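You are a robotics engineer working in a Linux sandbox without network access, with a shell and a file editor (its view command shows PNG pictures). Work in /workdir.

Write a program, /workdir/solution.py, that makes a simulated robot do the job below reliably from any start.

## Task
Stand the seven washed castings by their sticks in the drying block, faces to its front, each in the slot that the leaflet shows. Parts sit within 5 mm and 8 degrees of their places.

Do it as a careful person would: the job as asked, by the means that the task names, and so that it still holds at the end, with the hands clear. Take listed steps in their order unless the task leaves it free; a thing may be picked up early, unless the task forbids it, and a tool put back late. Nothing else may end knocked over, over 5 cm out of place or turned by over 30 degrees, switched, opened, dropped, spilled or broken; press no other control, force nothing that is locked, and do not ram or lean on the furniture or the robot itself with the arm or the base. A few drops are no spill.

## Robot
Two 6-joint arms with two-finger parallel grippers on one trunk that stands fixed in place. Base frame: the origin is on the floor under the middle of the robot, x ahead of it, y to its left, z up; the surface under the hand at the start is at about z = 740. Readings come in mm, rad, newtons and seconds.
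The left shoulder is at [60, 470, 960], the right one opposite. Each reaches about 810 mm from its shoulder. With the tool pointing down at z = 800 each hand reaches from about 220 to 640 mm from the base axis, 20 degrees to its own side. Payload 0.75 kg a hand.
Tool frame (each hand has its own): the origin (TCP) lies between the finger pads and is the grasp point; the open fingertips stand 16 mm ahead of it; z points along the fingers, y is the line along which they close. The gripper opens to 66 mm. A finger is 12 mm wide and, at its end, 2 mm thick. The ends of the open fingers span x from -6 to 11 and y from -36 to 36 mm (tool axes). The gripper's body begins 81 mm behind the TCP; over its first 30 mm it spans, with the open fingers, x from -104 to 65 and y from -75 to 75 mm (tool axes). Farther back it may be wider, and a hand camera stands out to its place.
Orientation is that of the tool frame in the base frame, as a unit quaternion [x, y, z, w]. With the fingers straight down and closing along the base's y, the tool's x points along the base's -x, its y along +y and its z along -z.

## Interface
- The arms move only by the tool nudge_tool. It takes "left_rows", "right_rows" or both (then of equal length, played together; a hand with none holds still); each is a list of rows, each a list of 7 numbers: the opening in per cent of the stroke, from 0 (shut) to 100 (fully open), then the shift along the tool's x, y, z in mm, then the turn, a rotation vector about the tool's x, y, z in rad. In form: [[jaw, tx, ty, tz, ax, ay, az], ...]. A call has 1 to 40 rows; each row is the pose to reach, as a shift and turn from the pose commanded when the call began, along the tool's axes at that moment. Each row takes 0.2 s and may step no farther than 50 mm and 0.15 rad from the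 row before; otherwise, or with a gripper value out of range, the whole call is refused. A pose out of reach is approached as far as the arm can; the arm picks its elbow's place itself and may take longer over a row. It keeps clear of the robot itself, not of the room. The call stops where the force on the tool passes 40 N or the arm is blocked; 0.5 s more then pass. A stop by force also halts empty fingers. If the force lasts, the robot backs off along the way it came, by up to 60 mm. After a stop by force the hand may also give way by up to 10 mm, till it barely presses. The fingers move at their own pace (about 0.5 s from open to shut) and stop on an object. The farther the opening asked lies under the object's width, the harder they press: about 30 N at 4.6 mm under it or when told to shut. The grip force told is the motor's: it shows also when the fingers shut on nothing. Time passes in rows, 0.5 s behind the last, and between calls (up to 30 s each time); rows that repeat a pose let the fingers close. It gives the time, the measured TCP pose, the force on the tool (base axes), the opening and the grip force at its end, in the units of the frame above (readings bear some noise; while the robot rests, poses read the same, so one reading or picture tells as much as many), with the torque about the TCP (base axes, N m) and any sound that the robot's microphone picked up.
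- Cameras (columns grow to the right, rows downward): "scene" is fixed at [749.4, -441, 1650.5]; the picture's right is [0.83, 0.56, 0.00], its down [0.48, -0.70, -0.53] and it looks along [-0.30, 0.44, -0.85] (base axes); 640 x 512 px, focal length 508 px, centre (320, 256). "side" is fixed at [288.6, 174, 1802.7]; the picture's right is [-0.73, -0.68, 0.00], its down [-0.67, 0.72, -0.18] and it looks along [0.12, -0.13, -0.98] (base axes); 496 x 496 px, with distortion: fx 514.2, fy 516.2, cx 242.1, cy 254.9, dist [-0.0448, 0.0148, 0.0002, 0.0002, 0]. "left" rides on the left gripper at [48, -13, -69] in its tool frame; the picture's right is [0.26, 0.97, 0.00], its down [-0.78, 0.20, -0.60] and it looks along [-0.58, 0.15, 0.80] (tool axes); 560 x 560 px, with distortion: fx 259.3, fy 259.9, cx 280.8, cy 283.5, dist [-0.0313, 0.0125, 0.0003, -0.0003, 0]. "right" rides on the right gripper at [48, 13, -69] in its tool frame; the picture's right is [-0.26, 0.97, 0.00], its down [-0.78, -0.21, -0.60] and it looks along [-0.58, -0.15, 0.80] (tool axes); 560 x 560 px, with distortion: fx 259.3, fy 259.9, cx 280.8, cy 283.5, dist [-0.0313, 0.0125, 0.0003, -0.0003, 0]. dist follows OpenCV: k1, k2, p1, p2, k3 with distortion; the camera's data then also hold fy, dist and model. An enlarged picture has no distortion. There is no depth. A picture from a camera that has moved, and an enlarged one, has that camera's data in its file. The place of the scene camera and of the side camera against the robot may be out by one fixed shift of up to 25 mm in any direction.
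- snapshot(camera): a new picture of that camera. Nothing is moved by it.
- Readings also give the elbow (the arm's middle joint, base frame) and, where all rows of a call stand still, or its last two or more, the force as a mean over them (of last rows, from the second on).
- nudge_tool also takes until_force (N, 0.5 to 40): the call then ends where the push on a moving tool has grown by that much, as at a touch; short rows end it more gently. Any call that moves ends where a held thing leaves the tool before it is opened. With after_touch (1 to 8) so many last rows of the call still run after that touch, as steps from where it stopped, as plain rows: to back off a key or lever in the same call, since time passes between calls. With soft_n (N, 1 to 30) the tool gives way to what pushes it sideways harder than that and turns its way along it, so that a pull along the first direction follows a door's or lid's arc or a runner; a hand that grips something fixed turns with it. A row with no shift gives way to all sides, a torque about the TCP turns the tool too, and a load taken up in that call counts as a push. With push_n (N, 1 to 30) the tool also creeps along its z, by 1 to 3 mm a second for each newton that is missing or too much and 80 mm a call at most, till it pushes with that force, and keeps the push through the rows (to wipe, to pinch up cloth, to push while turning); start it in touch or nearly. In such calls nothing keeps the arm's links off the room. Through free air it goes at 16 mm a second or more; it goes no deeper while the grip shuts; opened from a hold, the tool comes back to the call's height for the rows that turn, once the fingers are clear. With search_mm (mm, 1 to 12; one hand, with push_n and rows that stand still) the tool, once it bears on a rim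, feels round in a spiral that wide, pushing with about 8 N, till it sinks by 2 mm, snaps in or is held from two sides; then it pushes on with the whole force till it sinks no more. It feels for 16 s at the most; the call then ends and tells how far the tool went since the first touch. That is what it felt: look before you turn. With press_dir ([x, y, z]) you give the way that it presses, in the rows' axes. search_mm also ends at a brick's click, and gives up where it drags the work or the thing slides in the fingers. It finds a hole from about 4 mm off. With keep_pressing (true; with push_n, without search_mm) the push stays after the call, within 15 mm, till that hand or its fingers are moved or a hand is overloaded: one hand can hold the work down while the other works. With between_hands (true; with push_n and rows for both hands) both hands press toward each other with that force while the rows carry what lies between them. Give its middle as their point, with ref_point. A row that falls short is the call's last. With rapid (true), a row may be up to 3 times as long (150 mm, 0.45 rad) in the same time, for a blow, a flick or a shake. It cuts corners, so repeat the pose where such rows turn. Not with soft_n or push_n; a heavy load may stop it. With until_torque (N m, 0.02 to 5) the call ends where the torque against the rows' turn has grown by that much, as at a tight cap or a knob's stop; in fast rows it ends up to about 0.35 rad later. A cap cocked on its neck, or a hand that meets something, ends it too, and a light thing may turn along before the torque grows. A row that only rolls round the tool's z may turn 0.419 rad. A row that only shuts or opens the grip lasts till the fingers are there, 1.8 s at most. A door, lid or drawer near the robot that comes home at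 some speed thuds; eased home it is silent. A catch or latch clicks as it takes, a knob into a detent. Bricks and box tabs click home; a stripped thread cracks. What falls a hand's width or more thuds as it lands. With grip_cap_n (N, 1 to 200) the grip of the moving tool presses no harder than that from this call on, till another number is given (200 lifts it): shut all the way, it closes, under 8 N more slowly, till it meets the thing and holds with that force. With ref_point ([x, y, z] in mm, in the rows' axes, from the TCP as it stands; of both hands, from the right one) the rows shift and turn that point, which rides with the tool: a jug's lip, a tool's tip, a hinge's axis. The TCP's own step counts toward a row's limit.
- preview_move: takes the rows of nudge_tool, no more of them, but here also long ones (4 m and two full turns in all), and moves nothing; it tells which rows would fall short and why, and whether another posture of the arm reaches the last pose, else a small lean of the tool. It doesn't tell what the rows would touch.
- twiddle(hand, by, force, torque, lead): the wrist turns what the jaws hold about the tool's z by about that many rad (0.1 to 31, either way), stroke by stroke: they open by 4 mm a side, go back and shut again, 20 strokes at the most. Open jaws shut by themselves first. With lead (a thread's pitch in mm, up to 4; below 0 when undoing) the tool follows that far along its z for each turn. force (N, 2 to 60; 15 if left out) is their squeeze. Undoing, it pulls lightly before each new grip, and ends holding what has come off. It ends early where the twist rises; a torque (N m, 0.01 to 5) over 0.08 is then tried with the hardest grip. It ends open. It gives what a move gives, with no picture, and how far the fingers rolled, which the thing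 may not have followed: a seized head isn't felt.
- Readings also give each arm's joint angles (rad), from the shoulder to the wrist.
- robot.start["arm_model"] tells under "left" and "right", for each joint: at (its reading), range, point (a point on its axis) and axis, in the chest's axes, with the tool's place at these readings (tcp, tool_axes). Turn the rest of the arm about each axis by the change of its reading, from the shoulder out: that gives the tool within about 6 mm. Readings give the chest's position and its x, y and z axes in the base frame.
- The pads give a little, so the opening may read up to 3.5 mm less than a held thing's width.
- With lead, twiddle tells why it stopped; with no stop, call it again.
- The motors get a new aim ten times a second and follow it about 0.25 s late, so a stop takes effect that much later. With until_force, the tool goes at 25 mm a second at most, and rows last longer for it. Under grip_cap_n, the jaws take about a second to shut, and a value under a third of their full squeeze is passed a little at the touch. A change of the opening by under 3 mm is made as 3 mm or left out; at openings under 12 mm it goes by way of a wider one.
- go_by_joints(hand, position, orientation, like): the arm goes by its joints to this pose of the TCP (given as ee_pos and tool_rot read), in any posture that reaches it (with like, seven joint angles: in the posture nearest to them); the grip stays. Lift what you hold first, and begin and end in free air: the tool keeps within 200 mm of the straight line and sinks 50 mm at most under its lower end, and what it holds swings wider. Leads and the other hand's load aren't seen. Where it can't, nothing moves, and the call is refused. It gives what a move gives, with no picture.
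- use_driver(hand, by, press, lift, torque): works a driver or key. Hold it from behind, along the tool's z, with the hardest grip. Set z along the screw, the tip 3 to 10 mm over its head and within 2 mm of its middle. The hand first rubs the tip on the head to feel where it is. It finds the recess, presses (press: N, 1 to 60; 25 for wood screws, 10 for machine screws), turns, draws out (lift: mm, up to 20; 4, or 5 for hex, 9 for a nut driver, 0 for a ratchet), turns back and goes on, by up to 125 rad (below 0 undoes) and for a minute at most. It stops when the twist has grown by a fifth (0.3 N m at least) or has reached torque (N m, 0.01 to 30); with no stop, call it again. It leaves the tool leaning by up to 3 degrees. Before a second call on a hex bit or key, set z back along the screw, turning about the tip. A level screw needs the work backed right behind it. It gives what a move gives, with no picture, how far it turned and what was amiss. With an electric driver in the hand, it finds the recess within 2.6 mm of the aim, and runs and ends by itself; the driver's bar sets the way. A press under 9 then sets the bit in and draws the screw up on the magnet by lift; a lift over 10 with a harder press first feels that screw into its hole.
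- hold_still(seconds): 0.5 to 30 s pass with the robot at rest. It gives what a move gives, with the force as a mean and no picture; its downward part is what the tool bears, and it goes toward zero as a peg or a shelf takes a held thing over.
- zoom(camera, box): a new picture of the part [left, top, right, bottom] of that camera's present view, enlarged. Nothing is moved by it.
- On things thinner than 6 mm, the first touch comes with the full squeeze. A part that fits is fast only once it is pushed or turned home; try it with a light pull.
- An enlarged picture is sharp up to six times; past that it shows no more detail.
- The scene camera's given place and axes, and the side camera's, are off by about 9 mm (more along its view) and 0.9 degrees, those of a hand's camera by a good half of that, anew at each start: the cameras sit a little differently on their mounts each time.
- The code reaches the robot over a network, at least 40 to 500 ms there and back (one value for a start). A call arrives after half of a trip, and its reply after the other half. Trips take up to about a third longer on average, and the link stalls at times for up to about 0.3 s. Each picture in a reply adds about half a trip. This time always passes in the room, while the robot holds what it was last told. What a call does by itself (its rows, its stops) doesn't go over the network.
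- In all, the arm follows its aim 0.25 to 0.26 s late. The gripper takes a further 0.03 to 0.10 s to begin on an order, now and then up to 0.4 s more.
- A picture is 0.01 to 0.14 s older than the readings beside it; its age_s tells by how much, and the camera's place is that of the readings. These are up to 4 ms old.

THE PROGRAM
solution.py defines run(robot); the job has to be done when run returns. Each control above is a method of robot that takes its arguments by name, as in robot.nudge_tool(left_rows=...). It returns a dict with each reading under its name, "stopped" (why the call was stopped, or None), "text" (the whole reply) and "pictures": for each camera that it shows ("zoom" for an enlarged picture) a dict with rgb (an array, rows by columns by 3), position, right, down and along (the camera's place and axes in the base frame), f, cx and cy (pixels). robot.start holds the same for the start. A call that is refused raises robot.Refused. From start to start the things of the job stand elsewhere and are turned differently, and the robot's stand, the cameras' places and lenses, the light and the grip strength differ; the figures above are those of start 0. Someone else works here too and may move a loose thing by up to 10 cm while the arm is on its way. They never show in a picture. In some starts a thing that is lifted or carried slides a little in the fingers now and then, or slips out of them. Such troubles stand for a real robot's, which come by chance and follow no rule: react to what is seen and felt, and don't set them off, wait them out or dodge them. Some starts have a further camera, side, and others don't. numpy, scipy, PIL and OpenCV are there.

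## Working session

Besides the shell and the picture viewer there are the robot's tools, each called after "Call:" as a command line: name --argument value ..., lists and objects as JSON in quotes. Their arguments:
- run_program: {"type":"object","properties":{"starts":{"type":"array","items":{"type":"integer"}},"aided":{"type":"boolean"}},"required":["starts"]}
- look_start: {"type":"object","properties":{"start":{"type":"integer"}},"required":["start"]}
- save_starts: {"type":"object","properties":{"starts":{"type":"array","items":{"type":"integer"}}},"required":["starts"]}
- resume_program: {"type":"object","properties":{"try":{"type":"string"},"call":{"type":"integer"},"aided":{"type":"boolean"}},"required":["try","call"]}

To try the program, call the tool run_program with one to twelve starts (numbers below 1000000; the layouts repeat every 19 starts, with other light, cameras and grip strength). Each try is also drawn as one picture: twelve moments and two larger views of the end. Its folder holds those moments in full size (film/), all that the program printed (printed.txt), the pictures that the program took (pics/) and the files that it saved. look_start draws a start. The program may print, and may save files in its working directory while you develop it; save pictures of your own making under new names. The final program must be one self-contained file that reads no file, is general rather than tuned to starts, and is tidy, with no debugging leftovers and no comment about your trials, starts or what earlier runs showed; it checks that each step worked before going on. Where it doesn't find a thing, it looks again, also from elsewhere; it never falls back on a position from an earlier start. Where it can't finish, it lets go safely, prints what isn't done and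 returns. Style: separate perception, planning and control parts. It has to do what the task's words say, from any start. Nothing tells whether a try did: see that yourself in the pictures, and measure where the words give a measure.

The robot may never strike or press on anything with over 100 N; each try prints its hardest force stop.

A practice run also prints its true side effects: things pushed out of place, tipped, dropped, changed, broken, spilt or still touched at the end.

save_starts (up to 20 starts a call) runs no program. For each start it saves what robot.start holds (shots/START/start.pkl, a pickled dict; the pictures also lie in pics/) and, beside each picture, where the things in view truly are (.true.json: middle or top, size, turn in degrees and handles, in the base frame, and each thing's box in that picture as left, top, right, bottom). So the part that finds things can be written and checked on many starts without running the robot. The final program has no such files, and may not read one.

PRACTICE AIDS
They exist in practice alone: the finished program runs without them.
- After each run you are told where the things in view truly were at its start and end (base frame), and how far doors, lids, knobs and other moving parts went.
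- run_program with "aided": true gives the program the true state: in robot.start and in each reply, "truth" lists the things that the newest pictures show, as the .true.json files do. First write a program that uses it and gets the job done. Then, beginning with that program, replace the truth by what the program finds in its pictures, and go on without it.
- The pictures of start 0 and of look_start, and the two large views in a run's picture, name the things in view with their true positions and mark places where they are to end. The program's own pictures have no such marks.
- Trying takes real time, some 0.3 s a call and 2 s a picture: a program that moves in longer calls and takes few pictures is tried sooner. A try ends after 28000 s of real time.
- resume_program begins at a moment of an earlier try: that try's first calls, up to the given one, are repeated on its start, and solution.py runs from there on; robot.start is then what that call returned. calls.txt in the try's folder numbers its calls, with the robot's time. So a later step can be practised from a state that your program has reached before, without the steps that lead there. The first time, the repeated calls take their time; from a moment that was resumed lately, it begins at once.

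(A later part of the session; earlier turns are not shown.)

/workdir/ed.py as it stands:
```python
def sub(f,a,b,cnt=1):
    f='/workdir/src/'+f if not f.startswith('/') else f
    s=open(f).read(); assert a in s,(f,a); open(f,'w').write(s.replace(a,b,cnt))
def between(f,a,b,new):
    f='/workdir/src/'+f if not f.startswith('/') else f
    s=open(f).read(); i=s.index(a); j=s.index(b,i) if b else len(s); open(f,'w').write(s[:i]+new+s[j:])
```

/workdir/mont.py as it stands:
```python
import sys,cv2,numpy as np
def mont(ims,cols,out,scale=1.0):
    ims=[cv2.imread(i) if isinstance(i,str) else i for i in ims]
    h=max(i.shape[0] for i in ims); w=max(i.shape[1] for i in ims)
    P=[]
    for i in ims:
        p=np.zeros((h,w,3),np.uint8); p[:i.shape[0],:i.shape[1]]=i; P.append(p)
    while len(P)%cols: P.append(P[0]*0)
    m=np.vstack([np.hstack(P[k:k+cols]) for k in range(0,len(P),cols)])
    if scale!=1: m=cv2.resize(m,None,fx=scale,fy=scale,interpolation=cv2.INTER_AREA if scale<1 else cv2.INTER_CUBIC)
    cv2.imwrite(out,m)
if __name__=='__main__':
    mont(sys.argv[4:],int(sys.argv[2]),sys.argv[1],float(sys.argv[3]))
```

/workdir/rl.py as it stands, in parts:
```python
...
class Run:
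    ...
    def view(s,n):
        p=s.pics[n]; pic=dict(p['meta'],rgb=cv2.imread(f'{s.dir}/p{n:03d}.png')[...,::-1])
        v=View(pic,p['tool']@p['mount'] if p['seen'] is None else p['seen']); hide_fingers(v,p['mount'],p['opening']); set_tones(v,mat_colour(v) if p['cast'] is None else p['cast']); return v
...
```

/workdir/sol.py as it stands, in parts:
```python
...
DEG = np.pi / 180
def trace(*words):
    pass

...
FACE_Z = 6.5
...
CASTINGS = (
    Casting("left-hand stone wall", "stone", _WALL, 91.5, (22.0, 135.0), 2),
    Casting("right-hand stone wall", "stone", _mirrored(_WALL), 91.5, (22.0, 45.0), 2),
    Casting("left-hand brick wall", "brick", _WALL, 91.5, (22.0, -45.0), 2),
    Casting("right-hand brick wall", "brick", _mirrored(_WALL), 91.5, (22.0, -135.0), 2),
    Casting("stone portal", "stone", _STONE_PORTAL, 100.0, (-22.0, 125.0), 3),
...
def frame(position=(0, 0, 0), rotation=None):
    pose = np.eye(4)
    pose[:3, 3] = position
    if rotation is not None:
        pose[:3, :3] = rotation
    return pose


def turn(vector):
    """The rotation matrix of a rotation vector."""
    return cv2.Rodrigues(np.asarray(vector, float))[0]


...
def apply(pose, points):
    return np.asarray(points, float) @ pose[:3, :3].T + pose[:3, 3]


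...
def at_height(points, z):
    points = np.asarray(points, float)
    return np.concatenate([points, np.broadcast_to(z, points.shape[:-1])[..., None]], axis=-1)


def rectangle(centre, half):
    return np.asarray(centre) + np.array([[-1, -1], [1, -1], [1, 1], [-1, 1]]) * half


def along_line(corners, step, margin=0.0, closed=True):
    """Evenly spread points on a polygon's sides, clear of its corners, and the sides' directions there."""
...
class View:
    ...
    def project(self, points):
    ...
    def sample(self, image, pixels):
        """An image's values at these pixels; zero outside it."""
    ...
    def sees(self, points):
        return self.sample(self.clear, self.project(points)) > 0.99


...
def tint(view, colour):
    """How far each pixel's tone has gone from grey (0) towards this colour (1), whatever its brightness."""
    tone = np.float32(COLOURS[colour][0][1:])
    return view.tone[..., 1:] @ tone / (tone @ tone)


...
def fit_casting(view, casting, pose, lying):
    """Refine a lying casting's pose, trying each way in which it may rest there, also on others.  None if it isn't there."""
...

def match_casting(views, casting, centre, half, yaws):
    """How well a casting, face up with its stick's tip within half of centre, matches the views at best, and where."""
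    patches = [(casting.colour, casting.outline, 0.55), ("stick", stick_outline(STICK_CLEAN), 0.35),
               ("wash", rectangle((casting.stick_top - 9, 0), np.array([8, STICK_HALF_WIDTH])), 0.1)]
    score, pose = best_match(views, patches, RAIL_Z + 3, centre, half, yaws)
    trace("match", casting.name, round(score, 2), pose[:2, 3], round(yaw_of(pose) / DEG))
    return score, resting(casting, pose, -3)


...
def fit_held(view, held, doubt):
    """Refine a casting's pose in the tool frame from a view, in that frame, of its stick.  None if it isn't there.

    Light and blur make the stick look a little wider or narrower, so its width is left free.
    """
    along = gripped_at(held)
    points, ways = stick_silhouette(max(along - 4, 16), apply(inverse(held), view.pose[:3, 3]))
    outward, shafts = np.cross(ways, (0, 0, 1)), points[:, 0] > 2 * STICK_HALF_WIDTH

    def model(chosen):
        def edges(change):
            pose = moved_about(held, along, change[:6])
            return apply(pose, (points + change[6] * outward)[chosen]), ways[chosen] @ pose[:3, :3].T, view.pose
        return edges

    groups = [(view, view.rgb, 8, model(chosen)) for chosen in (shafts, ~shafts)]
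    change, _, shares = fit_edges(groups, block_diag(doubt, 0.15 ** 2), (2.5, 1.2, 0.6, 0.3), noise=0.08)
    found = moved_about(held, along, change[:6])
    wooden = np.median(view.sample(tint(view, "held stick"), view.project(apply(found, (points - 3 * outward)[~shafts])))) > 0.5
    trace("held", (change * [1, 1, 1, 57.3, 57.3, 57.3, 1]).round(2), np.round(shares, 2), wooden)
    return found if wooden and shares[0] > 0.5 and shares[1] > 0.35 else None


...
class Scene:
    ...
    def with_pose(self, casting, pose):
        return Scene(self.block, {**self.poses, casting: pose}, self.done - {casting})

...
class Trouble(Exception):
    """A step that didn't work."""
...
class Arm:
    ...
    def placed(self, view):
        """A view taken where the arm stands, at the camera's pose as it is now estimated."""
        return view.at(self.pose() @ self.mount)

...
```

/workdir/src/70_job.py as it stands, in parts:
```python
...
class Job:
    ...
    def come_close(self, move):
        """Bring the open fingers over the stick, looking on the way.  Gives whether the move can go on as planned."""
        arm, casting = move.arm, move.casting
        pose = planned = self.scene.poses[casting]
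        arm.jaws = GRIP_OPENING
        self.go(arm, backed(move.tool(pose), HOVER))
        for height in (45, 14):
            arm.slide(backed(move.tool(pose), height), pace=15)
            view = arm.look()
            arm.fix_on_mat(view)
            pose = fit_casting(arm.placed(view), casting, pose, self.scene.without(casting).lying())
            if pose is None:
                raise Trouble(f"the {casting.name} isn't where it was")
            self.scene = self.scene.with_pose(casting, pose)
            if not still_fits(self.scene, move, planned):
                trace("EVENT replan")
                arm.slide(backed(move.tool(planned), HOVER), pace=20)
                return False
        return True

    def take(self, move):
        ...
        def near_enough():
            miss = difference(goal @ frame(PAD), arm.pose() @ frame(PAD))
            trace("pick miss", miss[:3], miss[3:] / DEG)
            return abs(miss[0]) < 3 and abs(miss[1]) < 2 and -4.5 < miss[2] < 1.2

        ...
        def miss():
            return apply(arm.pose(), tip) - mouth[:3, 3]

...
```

View /workdir/v/a.png

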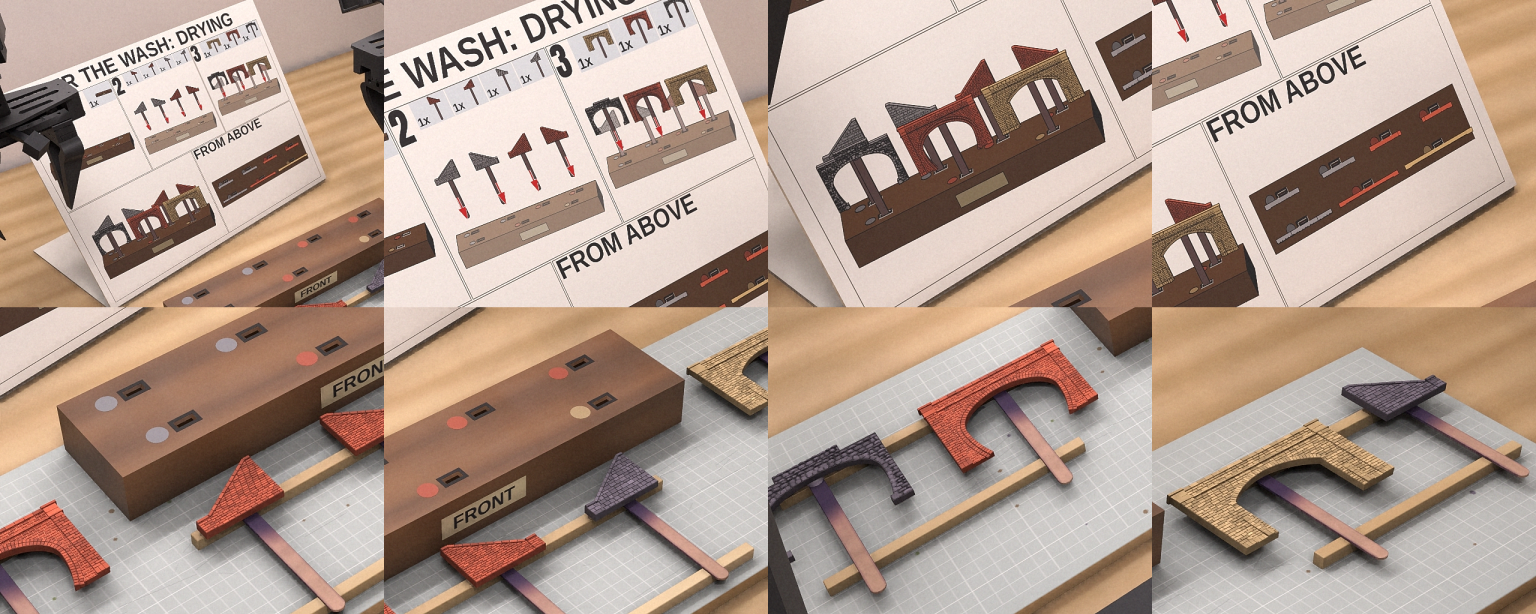

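```bash
cd /workdir && cat > t26.py <<'EOF'
import glob,re,cv2,numpy as np,json,pickle
from sol import *
# leaflet plane from truth: search tilt/offset by image correlation against the template of start 11
T=cv2.imread('runs/003_start11/pics/001_zoom.png')
src=np.float32([[75,192],[409,2],[543,302],[192,510]]); dst=np.float32([[0,0],[500,0],[500,360],[0,360]])
T=cv2.warpPerspective(T,cv2.getPerspectiveTransform(src,dst),(500,360)); sift=cv2.SIFT_create(); 
kt,dt=cv2.AffineFeature_create(cv2.SIFT_create(),3).detectAndCompute(cv2.cvtColor(T,cv2.COLOR_BGR2GRAY),None)
def one(f):
    im=cv2.resize(cv2.imread(f),None,fx=2,fy=2,interpolation=cv2.INTER_CUBIC); k,d=sift.detectAndCompute(cv2.cvtColor(im,cv2.COLOR_BGR2GRAY),None)
    m=[a for a,b in cv2.BFMatcher().knnMatch(d,dt,2) if a.distance<230]
    if len(m)<10: return 0,None
    a=np.float32([k[x.queryIdx].pt for x in m]); b=np.float32([kt[x.trainIdx].pt for x in m]); H,inl=cv2.findHomography(a,b,cv2.RANSAC,4,maxIters=20000)
    if H is None: return 0,None
    W=cv2.warpPerspective(im,H,(500,360)); c=lambda x:x[70:190,150:330].astype(np.float32)
    return float(cv2.matchTemplate(c(W),c(T)[4:-4,4:-4],cv2.TM_CCOEFF_NORMED).max()),W
from multiprocessing import Pool
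fs={}
for f in glob.glob('shots/*/pics/000_s*e.png')+glob.glob('runs/02[35]_start*/end_scene.png')+glob.glob('runs/018_start*/end_scene.png')+glob.glob('runs/01[0-7]_start*/end_scene.png'):
    fs[f]=int(re.search(r'(?:shots/|start)(\d+)',f).group(1))%19
with Pool() as p: R=p.map(one,list(fs))
ims=[]
for l in range(19):
    s,W=max((r for r,f in zip(R,fs) if fs[f]==l),key=lambda r:r[0]); W=T*0 if W is None else W
    im=cv2.resize(W[50:200,140:500],None,fx=1.1,fy=1.1); cv2.putText(im,f'{l} {s:.2f}',(3,160),0,.6,(255,0,0),2); ims.append(im)
ims.append(cv2.resize(T[50:200,140:500],None,fx=1.1,fy=1.1))
cv2.imwrite('v/a.png',np.vstack([np.hstack(ims[k:k+4]) for k in range(0,20,4)]))
EOF
timeout 550 python t26.py
```

```text
(no output)
```

View /workdir/v/a.png

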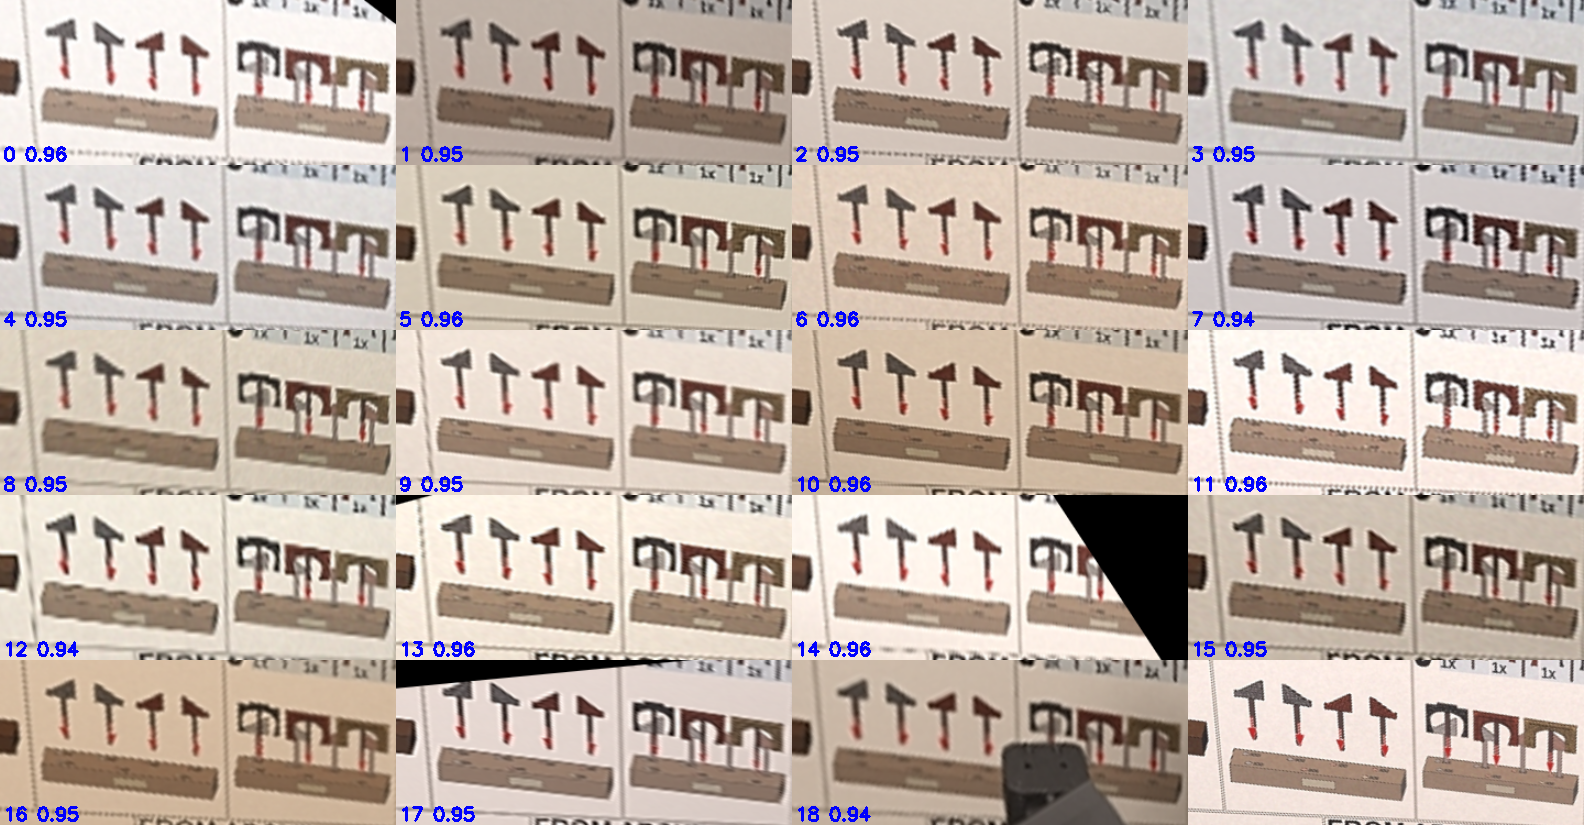

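```bash
cd /workdir && cat rl.py && cat > /tmp/e.py <<'EOF'
from ed import *
sub('38_held.py','shares[0] > 0.5 and shares[1] > 0.35','shares[0] > 0.42 and shares[1] > 0.35')
sub('70_job.py','-4.5 < miss[2] < 1.2','-4.5 < miss[2] < 2.5')
sub('36_find.py','def match_casting(','''def lies_face_down(view, casting, pose):
    """Whether the stick's washed end, which is stuck to the casting's back, shows on top of it."""
    def yellowness(y):
        points = apply(pose, at_height(along_line(rectangle((casting.stick_top + 6, y), np.array([3.0, 1.5])), 1.0)[0], FACE_Z))
        return np.median(view.sample(view.tone[..., 2], view.project(points))) if view.sees(points).all() else -np.inf

    trace("yellowness", yellowness(0), yellowness(9), yellowness(-9))
    return -np.inf < yellowness(0) < min(yellowness(9), yellowness(-9)) - 0.17


def match_casting(''')
EOF
PYTHONPATH=.:$PYTHONPATH python /tmp/e.py && python build.py dev.py && cat > t27.py <<'EOF'
import sys,glob,os,re
from rl import *
import sol
from multiprocessing import Pool
num=lambda s:[float(x) for x in re.findall(r'-?\d+\.?\d*(?:e-?\d+)?',s)]
def run1(name):
    r=Run(name); out=[]; first=False
    for l in open(r.dir+'/log.txt'):
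        if l.startswith('MOVE'): k=int(l.split()[1]); first=True
        elif l.startswith('  [p'): pic=int(l[4:7])
        elif l.startswith('fit casting') and first:
            first=False; a=num(l); pose=frame(a[:3],turn(np.array(a[3:6])*DEG)); v=r.view(pic); c=CASTINGS[k]
            pose=sol.fit_casting(v,c,pose,())
            if pose is None: continue
            got=[]; sol.trace=lambda *w: got.append(w); res=sol.lies_face_down(v,c,pose); sol.trace=lambda *w:None
            y=got[-1][1:]; out.append((name,pic,k,res,y[0]-min(y[1:])))
    return out
if __name__=='__main__':
    names=[os.path.basename(d) for p in sys.argv[1:] for d in sorted(glob.glob(f'runs/{p}*'))]
    with Pool() as p: R=sum(p.map(run1,names),[])
    for col in ('stone','brick','sand'):
        d=np.array([r[4] for r in R if CASTINGS[r[2]].colour==col]); f=d[np.isfinite(d)]; print(col,len(d),len(f),np.percentile(f,[0,2,50,98,100]).round(3))
    print([r for r in R if r[3]])
EOF
timeout 570 python t27.py 025 023 018_start103 2>&1 | tail
```

```text
import pickle,cv2,numpy as np, sol
from sol import *
from mont import mont
np.set_printoptions(suppress=True,linewidth=200,precision=2)
class Run:
    def __init__(s,name):
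        s.dir='/workdir/runs/'+name; s.log=pickle.load(open(s.dir+'/log.pkl','rb')); s.pics={}
        for k,e in enumerate(s.log):
            if e[0]=='picture':
                nxt=s.log[k+1] if k+1<len(s.log) else ('',)
                s.pics[e[1]]=dict(side=e[2],meta=e[3],tool=e[4],mount=e[5],opening=e[6],cast=e[7],joints=e[8],doubt=e[9],seen=nxt[3] if nxt[0]=='fix' else None)
    def view(s,n):
        p=s.pics[n]; pic=dict(p['meta'],rgb=cv2.imread(f'{s.dir}/p{n:03d}.png')[...,::-1])
        v=View(pic,p['tool']@p['mount'] if p['seen'] is None else p['seen']); hide_fingers(v,p['mount'],p['opening']); set_tones(v,mat_colour(v) if p['cast'] is None else p['cast']); return v
def bgr(v): return np.ascontiguousarray(v.rgb[...,::-1]).astype(np.uint8)
def grey(a): return np.repeat((np.clip(a,0,1)*255).astype(np.uint8)[...,None],3,2)
def dots(im,uv,col=(0,255,0),r=1.2):
    for u in np.reshape(uv,(-1,2)): cv2.circle(im,tuple(int(x) for x in u*16),int(r*16),col,-1,cv2.LINE_AA,4)
    return im
stone 126 57 [-0.01 -0.01  0.    0.01  0.02]
brick 117 71 [-0.01 -0.01  0.    0.02  0.02]
sand 30 19 [-0.01 -0.01  0.    0.02  0.02]
[]
```

```bash
cd /workdir && cat > t27.py <<'EOF'
import sys,glob,os,re
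from rl import *
import sol
from multiprocessing import Pool
num=lambda s:[float(x) for x in re.findall(r'-?\d+\.?\d*(?:e-?\d+)?',s)]
def run1(name):
    r=Run(name); out=[]; first=False
    for l in open(r.dir+'/log.txt'):
        if l.startswith('MOVE'): k=int(l.split()[1]); first=True
        elif l.startswith('  [p'): pic=int(l[4:7])
        elif l.startswith('fit casting') and first:
            first=False; a=num(l); pose=frame(a[:3],turn(np.array(a[3:6])*DEG)); v=r.view(pic); c=CASTINGS[k]
            row=[]
            for x in (c.stick_top+7,c.stick_top-8):
                pts=apply(pose,at_height(along_line(rectangle((x,0),np.array([3.0,1.5])),1.0)[0],FACE_Z if x>c.stick_top else 1))
                row+=[*np.median(v.sample(v.tone,v.project(pts)),axis=0),v.sees(pts).mean()]
            out.append((name,pic,k,np.array(row)))
    return out
if __name__=='__main__':
    names=[os.path.basename(d) for p in sys.argv[1:] for d in sorted(glob.glob(f'runs/{p}*'))]
    with Pool() as p: R=sum(p.map(run1,names),[])
    for col in ('stone','brick','sand'):
        d=np.array([r[3] for r in R if CASTINGS[r[2]].colour==col and not r[0].startswith('018')]); print(col,len(d),(d[:,3]>.99).sum()); print(np.percentile(d[d[:,3]>.99],[0,2,50,98,100],axis=0).round(2))
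    for r in R:
        if r[0].startswith('018') and r[2]==6: print(r)
EOF
timeout 570 python t27.py 025 023 018_start103 2>&1 | tail -30
```

```text
stone 124 114
[[-1.09  0.09 -0.12  1.   -1.39 -0.   -0.37  0.28]
 [-1.03  0.09 -0.11  1.   -1.35  0.18 -0.36  0.68]
 [-0.84  0.1  -0.1   1.   -1.19  0.21 -0.32  1.  ]
 [-0.69  0.12 -0.09  1.   -0.96  0.24 -0.27  1.  ]
 [-0.5   0.18  0.21  1.   -0.25  0.25  0.15  1.  ]]
brick 112 107
[[-1.03  0.66  0.16  1.   -1.38  0.18 -0.35  0.5 ]
 [-1.02  0.67  0.18  1.   -1.33  0.18 -0.35  0.67]
 [-0.84  0.7   0.21  1.   -1.21  0.21 -0.32  1.  ]
 [-0.67  0.72  0.22  1.   -1.09  0.23 -0.28  1.  ]
 [-0.64  0.73  0.23  1.   -1.05  0.24 -0.27  1.  ]]
sand 24 24
[[-0.7   0.19  0.26  1.   -1.33  0.19 -0.35  0.61]
 [-0.7   0.19  0.26  1.   -1.31  0.2  -0.35  0.71]
 [-0.57  0.2   0.28  1.   -1.17  0.22 -0.33  1.  ]
 [-0.48  0.21  0.29  1.   -1.11  0.23 -0.31  1.  ]
 [-0.46  0.21  0.29  1.   -1.1   0.24 -0.31  1.  ]]
('018_start103', 92, 6, array([-0.68,  0.21,  0.28,  1.  , -1.29,  0.22, -0.34,  1.  ]))
('018_start103', 99, 6, array([-0.64,  0.2 ,  0.28,  1.  , -1.26,  0.23, -0.35,  1.  ]))
('018_start103', 131, 6, array([-1.05,  0.22, -0.33,  1.  , -1.06,  0.22, -0.33,  0.89]))
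('018_start103', 139, 6, array([-1.29,  0.23, -0.34,  1.  , -1.23,  0.24, -0.35,  1.  ]))
('018_start103', 162, 6, array([-0.46,  0.14,  0.17,  1.  , -0.83,  0.19,  0.25,  1.  ]))
('018_start103', 175, 6, array([-1.07,  0.22, -0.34,  1.  , -1.09,  0.22, -0.34,  1.  ]))
('018_start103', 181, 6, array([-1.28,  0.23, -0.34,  1.  , -1.2 ,  0.23, -0.35,  1.  ]))
```

```bash
cd /workdir && cat > /tmp/e.py <<'EOF'
from ed import *
between('36_find.py','def lies_face_down','def match_casting(','''def lies_face_down(view, casting, pose):
    """Whether the stick's washed end, which is stuck to the casting's back, shows on top of it."""
    patch = along_line(rectangle((casting.stick_top + 7, 0), np.array([3.0, 1.5])), 1.0)[0]
    points = apply(pose, at_height(patch, FACE_Z))
    return view.sees(points).all() and np.median(view.sample(tint(view, "wash"), view.project(points))) > 0.8


''')
sub('70_job.py','''            self.scene = self.scene.with_pose(casting, pose)
            if not still_fits''','''            if lies_face_down(arm.placed(view), casting, pose):
                raise Trouble(f"the {casting.name} lies face down")
            self.scene = self.scene.with_pose(casting, pose)
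            if not still_fits''')
EOF
PYTHONPATH=.:$PYTHONPATH python /tmp/e.py && python build.py dev.py && cat > t27.py <<'EOF'
import sys,glob,os,re
from rl import *
import sol
from multiprocessing import Pool
num=lambda s:[float(x) for x in re.findall(r'-?\d+\.?\d*(?:e-?\d+)?',s)]
def run1(name):
    r=Run(name); out=[]
    for l in open(r.dir+'/log.txt'):
        if l.startswith('MOVE'): k=int(l.split()[1])
        elif l.startswith('  [p'): pic=int(l[4:7])
        elif l.startswith('fit casting'):
            a=num(l); pose=frame(a[:3],turn(np.array(a[3:6])*DEG)); v=r.view(pic); c=CASTINGS[k]
            out.append((name,pic,k,bool(sol.lies_face_down(v,c,pose))))
    return out
if __name__=='__main__':
    names=[os.path.basename(d) for p in sys.argv[1:] for d in sorted(glob.glob(f'runs/{p}*'))]
    with Pool() as p: R=sum(p.map(run1,names),[])
    print(len(R),[r for r in R if r[3]])
EOF
timeout 570 python t27.py 025 023 018 024 022 2>&1 | tail -30; cat lint.py
```

```text
multiprocessing.pool.RemoteTraceback: 
"""
Traceback (most recent call last):
  File "/workdir/t27.py", line 12, in run1
    a=num(l); pose=frame(a[:3],turn(np.array(a[3:6])*DEG)); v=r.view(pic); c=CASTINGS[k]
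                                                                                      ^
UnboundLocalError: cannot access local variable 'k' where it is not associated with a value
"""

The above exception was the direct cause of the following exception:

Traceback (most recent call last):
  File "/workdir/t27.py", line 17, in <module>
    with Pool() as p: R=sum(p.map(run1,names),[])
                            ~~~~~^^^^^^^^^^^^
UnboundLocalError: cannot access local variable 'k' where it is not associated with a value
"""names used but never defined, attributes of self/arm that no class defines, and unused definitions"""
import ast,builtins,sys,re
src=open(sys.argv[1] if len(sys.argv)>1 else 'solution.py').read(); t=ast.parse(src)
defined=set(dir(builtins)); attrs=set(); top=set()
for n in ast.walk(t):
    if isinstance(n,(ast.FunctionDef,ast.ClassDef)): defined.add(n.name); attrs.add(n.name); top.add(n.name)
    elif isinstance(n,ast.Name) and isinstance(n.ctx,ast.Store):
        defined.add(n.id); attrs.add(n.id)
        if n.id.isupper(): top.add(n.id)
    elif isinstance(n,ast.arg): defined.add(n.arg)
    elif isinstance(n,ast.alias): defined.add((n.asname or n.name).split('.')[0]); top.add((n.asname or n.name).split('.')[0])
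    elif isinstance(n,ast.ExceptHandler) and n.name: defined.add(n.name)
    elif isinstance(n,ast.Attribute) and isinstance(n.ctx,ast.Store): attrs.add(n.attr)
for n in ast.walk(t):
    if isinstance(n,ast.Name) and n.id not in defined: print('undefined',n.id,n.lineno)
    if isinstance(n,ast.Attribute) and isinstance(n.value,ast.Name) and n.value.id in('self','arm','move','scene','casting','view') and n.attr not in attrs: print('no attr',n.attr,n.lineno)
print('unused:',[x for x in top if len(re.findall(r'\b'+x+r'\b',src))<2 and not x.startswith('__')])
```

```bash
cd /workdir && timeout 570 python t27.py 025 023 018 2>&1 | tail -3; python lint.py; awk '{print length}' sol.py | sort -n | uniq -c | awk '$2>120{s+=$1} END{print s" lines over 120"}'; python -c "import black" ; python -c "import pyflakes"; python -c "import pycodestyle"
```

```text
762 [('018_start103', 131, 6, True), ('018_start103', 132, 6, True), ('018_start103', 139, 6, True), ('018_start103', 140, 6, True), ('018_start103', 175, 6, True), ('018_start103', 176, 6, True), ('018_start103', 181, 6, True), ('018_start103', 182, 6, True), ('018_start106', 129, 4, True)]
unused: ['_time']
72 lines over 120Traceback (most recent call last):
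  File "<string>", line 1, in <module>
    import black
ModuleNotFoundError: No module named 'black'
Traceback (most recent call last):
  File "<string>", line 1, in <module>
    import pyflakes
ModuleNotFoundError: No module named 'pyflakes'
Traceback (most recent call last):
  File "<string>", line 1, in <module>
    import pycodestyle
ModuleNotFoundError: No module named 'pycodestyle'
```

```bash
cd /workdir && sed -n '/\[p128 /,/\[p131 /p' runs/018_start106/log.txt | grep -v "  t=\|miss" | cut -c1-150 | tail; python mont.py v/a.png 2 1 runs/018_start106/p129.png runs/018_start106/p130.png
```

```text
learn left [ 2.49  0.57  1.07 -0.32 -0.18  0.11] 1 [0.71 0.86 0.77 0.23 0.27 0.12]
bow to 0.8
MOVE 4 left 50 25 None
  [p129 left f=259 tcp [-11.1 387.5 814.1]]
learn left [-2.38 -0.7   0.03 -0.1   0.37 -0.2 ] 0 [0.99 0.74 0.4  0.24 0.35 0.1 ]
fit casting [-51.9 395.4 761. ] [-0.   0.  -2.7] [array([0.  , 0.03])]
EVENT the stone portal isn't where it was
  [p130 left f=475 tcp [-50.3 380.  939.4]]
learn left [ 0.69  0.98  0.54 -0.1  -0.28  0.14] 1 [1.9  1.68 0.65 0.34 0.41 0.09]
  [p131 left f=259 tcp [-49.4 380.7 940.1]]
```

View /workdir/v/a.png

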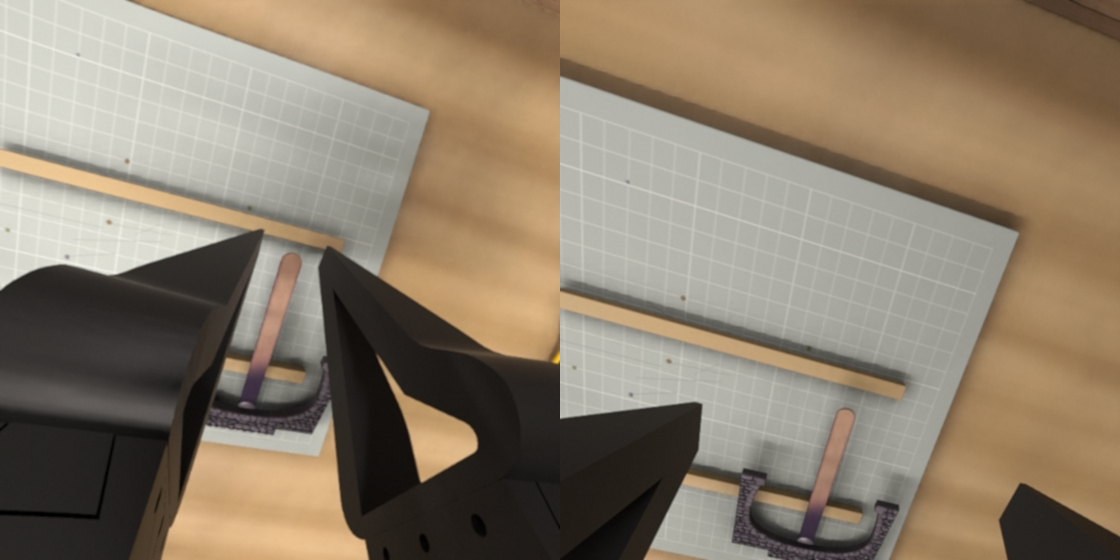

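```bash
cd /workdir && grep -n '.\{121,\}' src/*.py | grep -v "trace(" | sed 's/^src\///' | cut -c1-220
```

```text
10_things.py:80:FINGER_BODY = np.vstack([FINGER_OUTLINE, [[7.5, 3.0, 16.2], [19.0, 26.0, -42.0], [19.0, 1.0, -42.0], [-25.0, 5.0, -50.0],
10_things.py:93:               (9.0, ((-80, -66, -60, -22, 22), (-96, -104, -25, -22, 22), (-117, -112, -25, -22, 22), (-145, -70, -25, -22, 22))),
34_board.py:17:    angle = 0.5 * np.arctan2(-2 * ndimage.gaussian_filter(xy, 1.5 * sigma), ndimage.gaussian_filter(yy - xx, 1.5 * sigma))
34_board.py:24:    spots = pixels + sigma * (np.array([0, -3, 3])[:, None, None, None] * normal + np.arange(-4, 5, 2)[:, None, None] * ways)
34_board.py:39:    """The camera's pose up to whole grid squares and its covariance; each point's axis, its line, and whether it is on it."""
34_board.py:74:        free = minimize(discord, free, args=(chosen,), method="Nelder-Mead", options=dict(initial_simplex=simplex, xatol=0.1, fatol=0.01)).x
34_board.py:79:    fit = least_squares(lambda change: misses(change)[good], change, loss="cauchy", f_scale=0.5, x_scale=[1] * 3 + [0.01] * 3)
34_board.py:120:        return agreement / 12 + 15 * (bold[0, steps[0] % BOLD_EVERY] + bold[1, steps[1] % BOLD_EVERY]) - strayed ** 2 / 2
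36_find.py:72:    """The pose of a casting that lies face up here, tilted as it would come to rest that much farther along its stick."""
36_find.py:108:    groups = [(view, tint(view, casting.colour), 0.3, model(*silhouette(casting.outline, STICK_HALF_THICK, FACE_Z, 3.0, 0.8, eye))),
36_find.py:117:    """Refine a lying casting's pose, trying each way in which it may rest there, also on others.  None if it isn't there."""
36_find.py:169:                                           apply(pose, at_height(stick_outline(casting.stick_top), 0.0))]) for view in views]
36_find.py:170:            matches = {other: match for other, match in matches.items() if np.linalg.norm(match[1][:2, 3] - pose[:2, 3]) > 60}
36_find.py:185:    frames = joined(silhouette(rectangle(casting.slot, SLOT_FRAME_HALF), BLOCK_Z, top, 1.2, 0.8, eye) for casting in CASTINGS)
36_find.py:198:    groups = [(view, -view.rgb[..., 0], 10, model(*frames)), (view, view.rgb, 15, model(*dots)), (view, view.rgb, 15, model(*rim))]
36_find.py:207:        marks += [("frame", *ring), (casting.colour + " dot", *(circle(dot_of(casting), r, count=7)[1:] for r in (4.5, 10.0)))]
36_find.py:212:            return view.sample(maps[colour], view.project(apply(block, at_height(points, BLOCK_Z)) - shifts[:, None])).mean(axis=1)
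36_find.py:235:    change, spread, shares = fit_edges(groups, 4 * doubt + spread_of(1.0, 0.3 * DEG), (3.0, 2.0, 1.2, 0.7, 0.5), noise=0.12)
36_find.py:242:    groups = [group for view in views for group in block_groups(view, pose, lambda c, view=view: (nudged(pose, c), view.pose))]
36_find.py:245:    change, _, shares = fit_edges(groups, spread_of((5, 5, 0.05), np.array([1e-3, 1e-3, 2]) * DEG), (5.0, 2.5, 1.5), noise=0.5)
36_find.py:254:    patches += [("brick", circle(dot_of(casting), DOT_RADIUS), 0.06) for casting in CASTINGS if casting.colour == "brick"]
38_held.py:48:    wooden = np.median(view.sample(tint(view, "held stick"), view.project(apply(found, (points - 3 * outward)[~shafts])))) > 0.5
38_held.py:74:    """How many pixels' worth of edges bear out each of the holds with this lean and roll and these (along, 0, aside)."""
38_held.py:77:    shaft = silhouette(stick_outline(casting.stick_top), -STICK_HALF_THICK, STICK_HALF_THICK, 2.0, 0.0, eye, closed=False)
38_held.py:96:    """The rough pose of a casting that has slid, swung or rolled in the fingers, or flipped so that they press its stick's faces."""
38_held.py:132:    front, along = edges_of(np.add(casting.slot, [(-SLOT_FRAME_HALF[0], y) for y in (3, -3)]), BLOCK_Z, 0.5, closed=False)
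38_held.py:143:    points, ways = silhouette(casting.outline, STICK_HALF_THICK, FACE_Z, 2.5, 0.8, apply(inverse(pose), view.pose[:3, 3]))
38_held.py:159:        best = sorted(views, key=lambda view: abs(view.pose[1, 3] - outline[:, 1].mean()) / 500 - view.sees(outline).mean())
38_held.py:166:    """What the views show, or None without the block.  Castings that stood before still do, unless they are seen lying."""
40_chain.py:78:        shoulder = pitch - np.arccos((upper ** 2 + span ** 2 - fore ** 2) / (2 * upper * span)) - np.arctan2(*self.upper[::2])
40_chain.py:92:    lengths = [max(np.linalg.norm(b[:3, 3] - a[:3, 3]), 330 * np.linalg.norm(difference(b, a)[3:]), 330 * np.abs(q - p).max(), 1e-6)
45_room.py:62:    return ([Piece(on_finger(corners(sections), opening, side), room) for room, sections in FINGER_PIECES for side in (1, -1)]
45_room.py:71:            at_height(along_line(rectangle((STICK_LENGTH / 2, 0), np.array([STICK_LENGTH / 2, STICK_HALF_WIDTH])), 4.0)[0], 0.0))
45_room.py:122:    return min((np.minimum(corners[:, 2] + 1 - floor_height(corners), over_stand) - rooms).min(), *(piece.gap(near) for piece in pieces))
50_plan.py:20:    """The grips within reach, the best first: near the first along and lean, deep between the pads, not at full stretch."""
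50_plan.py:25:        cost = ((along - alongs[0]) / (alongs[1] - alongs[0])) ** 2 + ((lean - leans[0] * DEG) / (leans[1] - leans[0]) / DEG) ** 2 / 2 + (depth - PAD[2]) / 2
50_plan.py:37:    return passable(arm, [backed(tool, height) for height in (0, 18, 45, 75, HOVER)], hand_pieces(GRIP_OPENING), obstacles)
50_plan.py:41:    """Where a lift from this pose ends: as straight above it as there is room for, so that the load stays over the rails."""
50_plan.py:43:        if passable(arm, [backed(tool, height, slope) for height in (45, 75, HOVER)], hand_pieces(GRIP_OPENING), scene.obstacles):
50_plan.py:50:    tools = [standing(scene.block, casting, *stage) @ inverse(held) for stage in ((-SLOT_DEPTH, 0), (10, 0), SLOT_LOOKS[0])]
50_plan.py:51:    return (STANDING_GRIP[0] < gripped_at(held) < STANDING_GRIP[1] and 0 < lean_of(held) < 38 * DEG and grip_depth(held) < FIRM_GRIP
50_plan.py:68:    return grip_depth(inverse(tool) @ pose) < SHALLOWEST_GRIP and can_come_down(others, move.arm, move.casting, tool, pose)
50_plan.py:72:    """The poses at which a casting can lie on the rails, each with a cost: small if straight and clear of other things."""
50_plan.py:82:                    rests.append((abs(yaw) / (15 * DEG) + (25 - gap) / 10 + (25 - inside) / 20 + abs(y - near_y) / 800, pose))
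50_plan.py:87:    """Those rests from which a casting can go straight to its slot, the best first, with their costs raised by that move's."""
50_plan.py:104:    checked = functools.lru_cache(None)(lambda k: can_come_down(scene, moves[k].arm, casting, moves[k].tool(pose), pose))
50_plan.py:131:    tilts = sorted(itertools.product(range(-20, 71, 10), range(-60, 61, 15)), key=lambda tilt: np.hypot(tilt[0] - 1, 1.3 * tilt[1]))
50_plan.py:148:        moves.append(carrying_move(others, arms, casting, pose, useful_rests(others, arms, casting, free_rests(others, casting, pose[1, 3]))))
60_arm.py:150:        aims = np.vstack([np.linspace(a, b, int(step.max()) + 2)[1:] for a, b, step in zip((self.aim, *aims), aims, steps)])
60_arm.py:168:        """Go along a path of joint readings, at most pace mm a row.  In free air, learn from how the joints miss its end."""
60_arm.py:205:        """Lower a point of the tool by the shoulder alone.  The other joints stay stuck, so its way is exactly known."""
60_arm.py:218:        """Press down towards a pose.  All joints but the shoulder shake, so that they give way to what guides the load."""
60_arm.py:244:        """The last way to be rid of a load: go straight down until it touches, or the tool is at this height, and let go."""
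60_arm.py:263:                  orientation=Rotation.from_matrix(pose[:3, :3]).as_quat().tolist(), like=np.insert(joints, 2, 0.0).tolist())
70_job.py:94:        """Note where the block and the castings are.  If any of the wanted ones doesn't show, look from elsewhere too."""
70_job.py:209:        shaft = apply(arm.pose() @ arm.load[1], at_height(rectangle((35, 0), np.array([36, STICK_HALF_WIDTH + 1])), 0.0))
70_job.py:214:        """Look at the stick over its slot, and learn where the arm is.  Gives the casting's pose in the tool frame, or None."""
70_job.py:216:        marks = apply(self.scene.block, at_height([np.add(casting.slot, (-9, -12)), np.add(dot_of(casting), (-9, 9))], BLOCK_Z))
70_job.py:224:        """Put the stick's tip into the slot's mouth, aiming that far behind it, and the stick down.  Gives whether it went in."""
70_job.py:239:        # An arm that is held up gives way outwards, which would wedge the tip: so aim inwards, the more the more it strays.
70_job.py:242:        while miss()[2] > 1.5 - SLOT_DEPTH and push < 12 and np.linalg.norm(miss()[:2]) < 5 and arm.opening > EDGE_GRIP[0]:
70_job.py:276:                view = arm.look(arm.box_around(apply(standing(self.scene.block, casting), [(12, -15, 0), (12, 32, 0), (50, 0, 0)])))
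70_job.py:303:        """Take the hand away from where it is: a load upwards, out of any slot, and level fingers out from under a casting."""
70_job.py:314:        spot = next((spot for spot in (pointing((-70, arm.pose()[1, 3] + arm.sign * aside, 900), 15 * DEG) for aside in range(0, 400, 25))
70_job.py:354:        """Stand the castings, row by row.  A casting is given up when it has had its turns, or can't be found or taken."""
```

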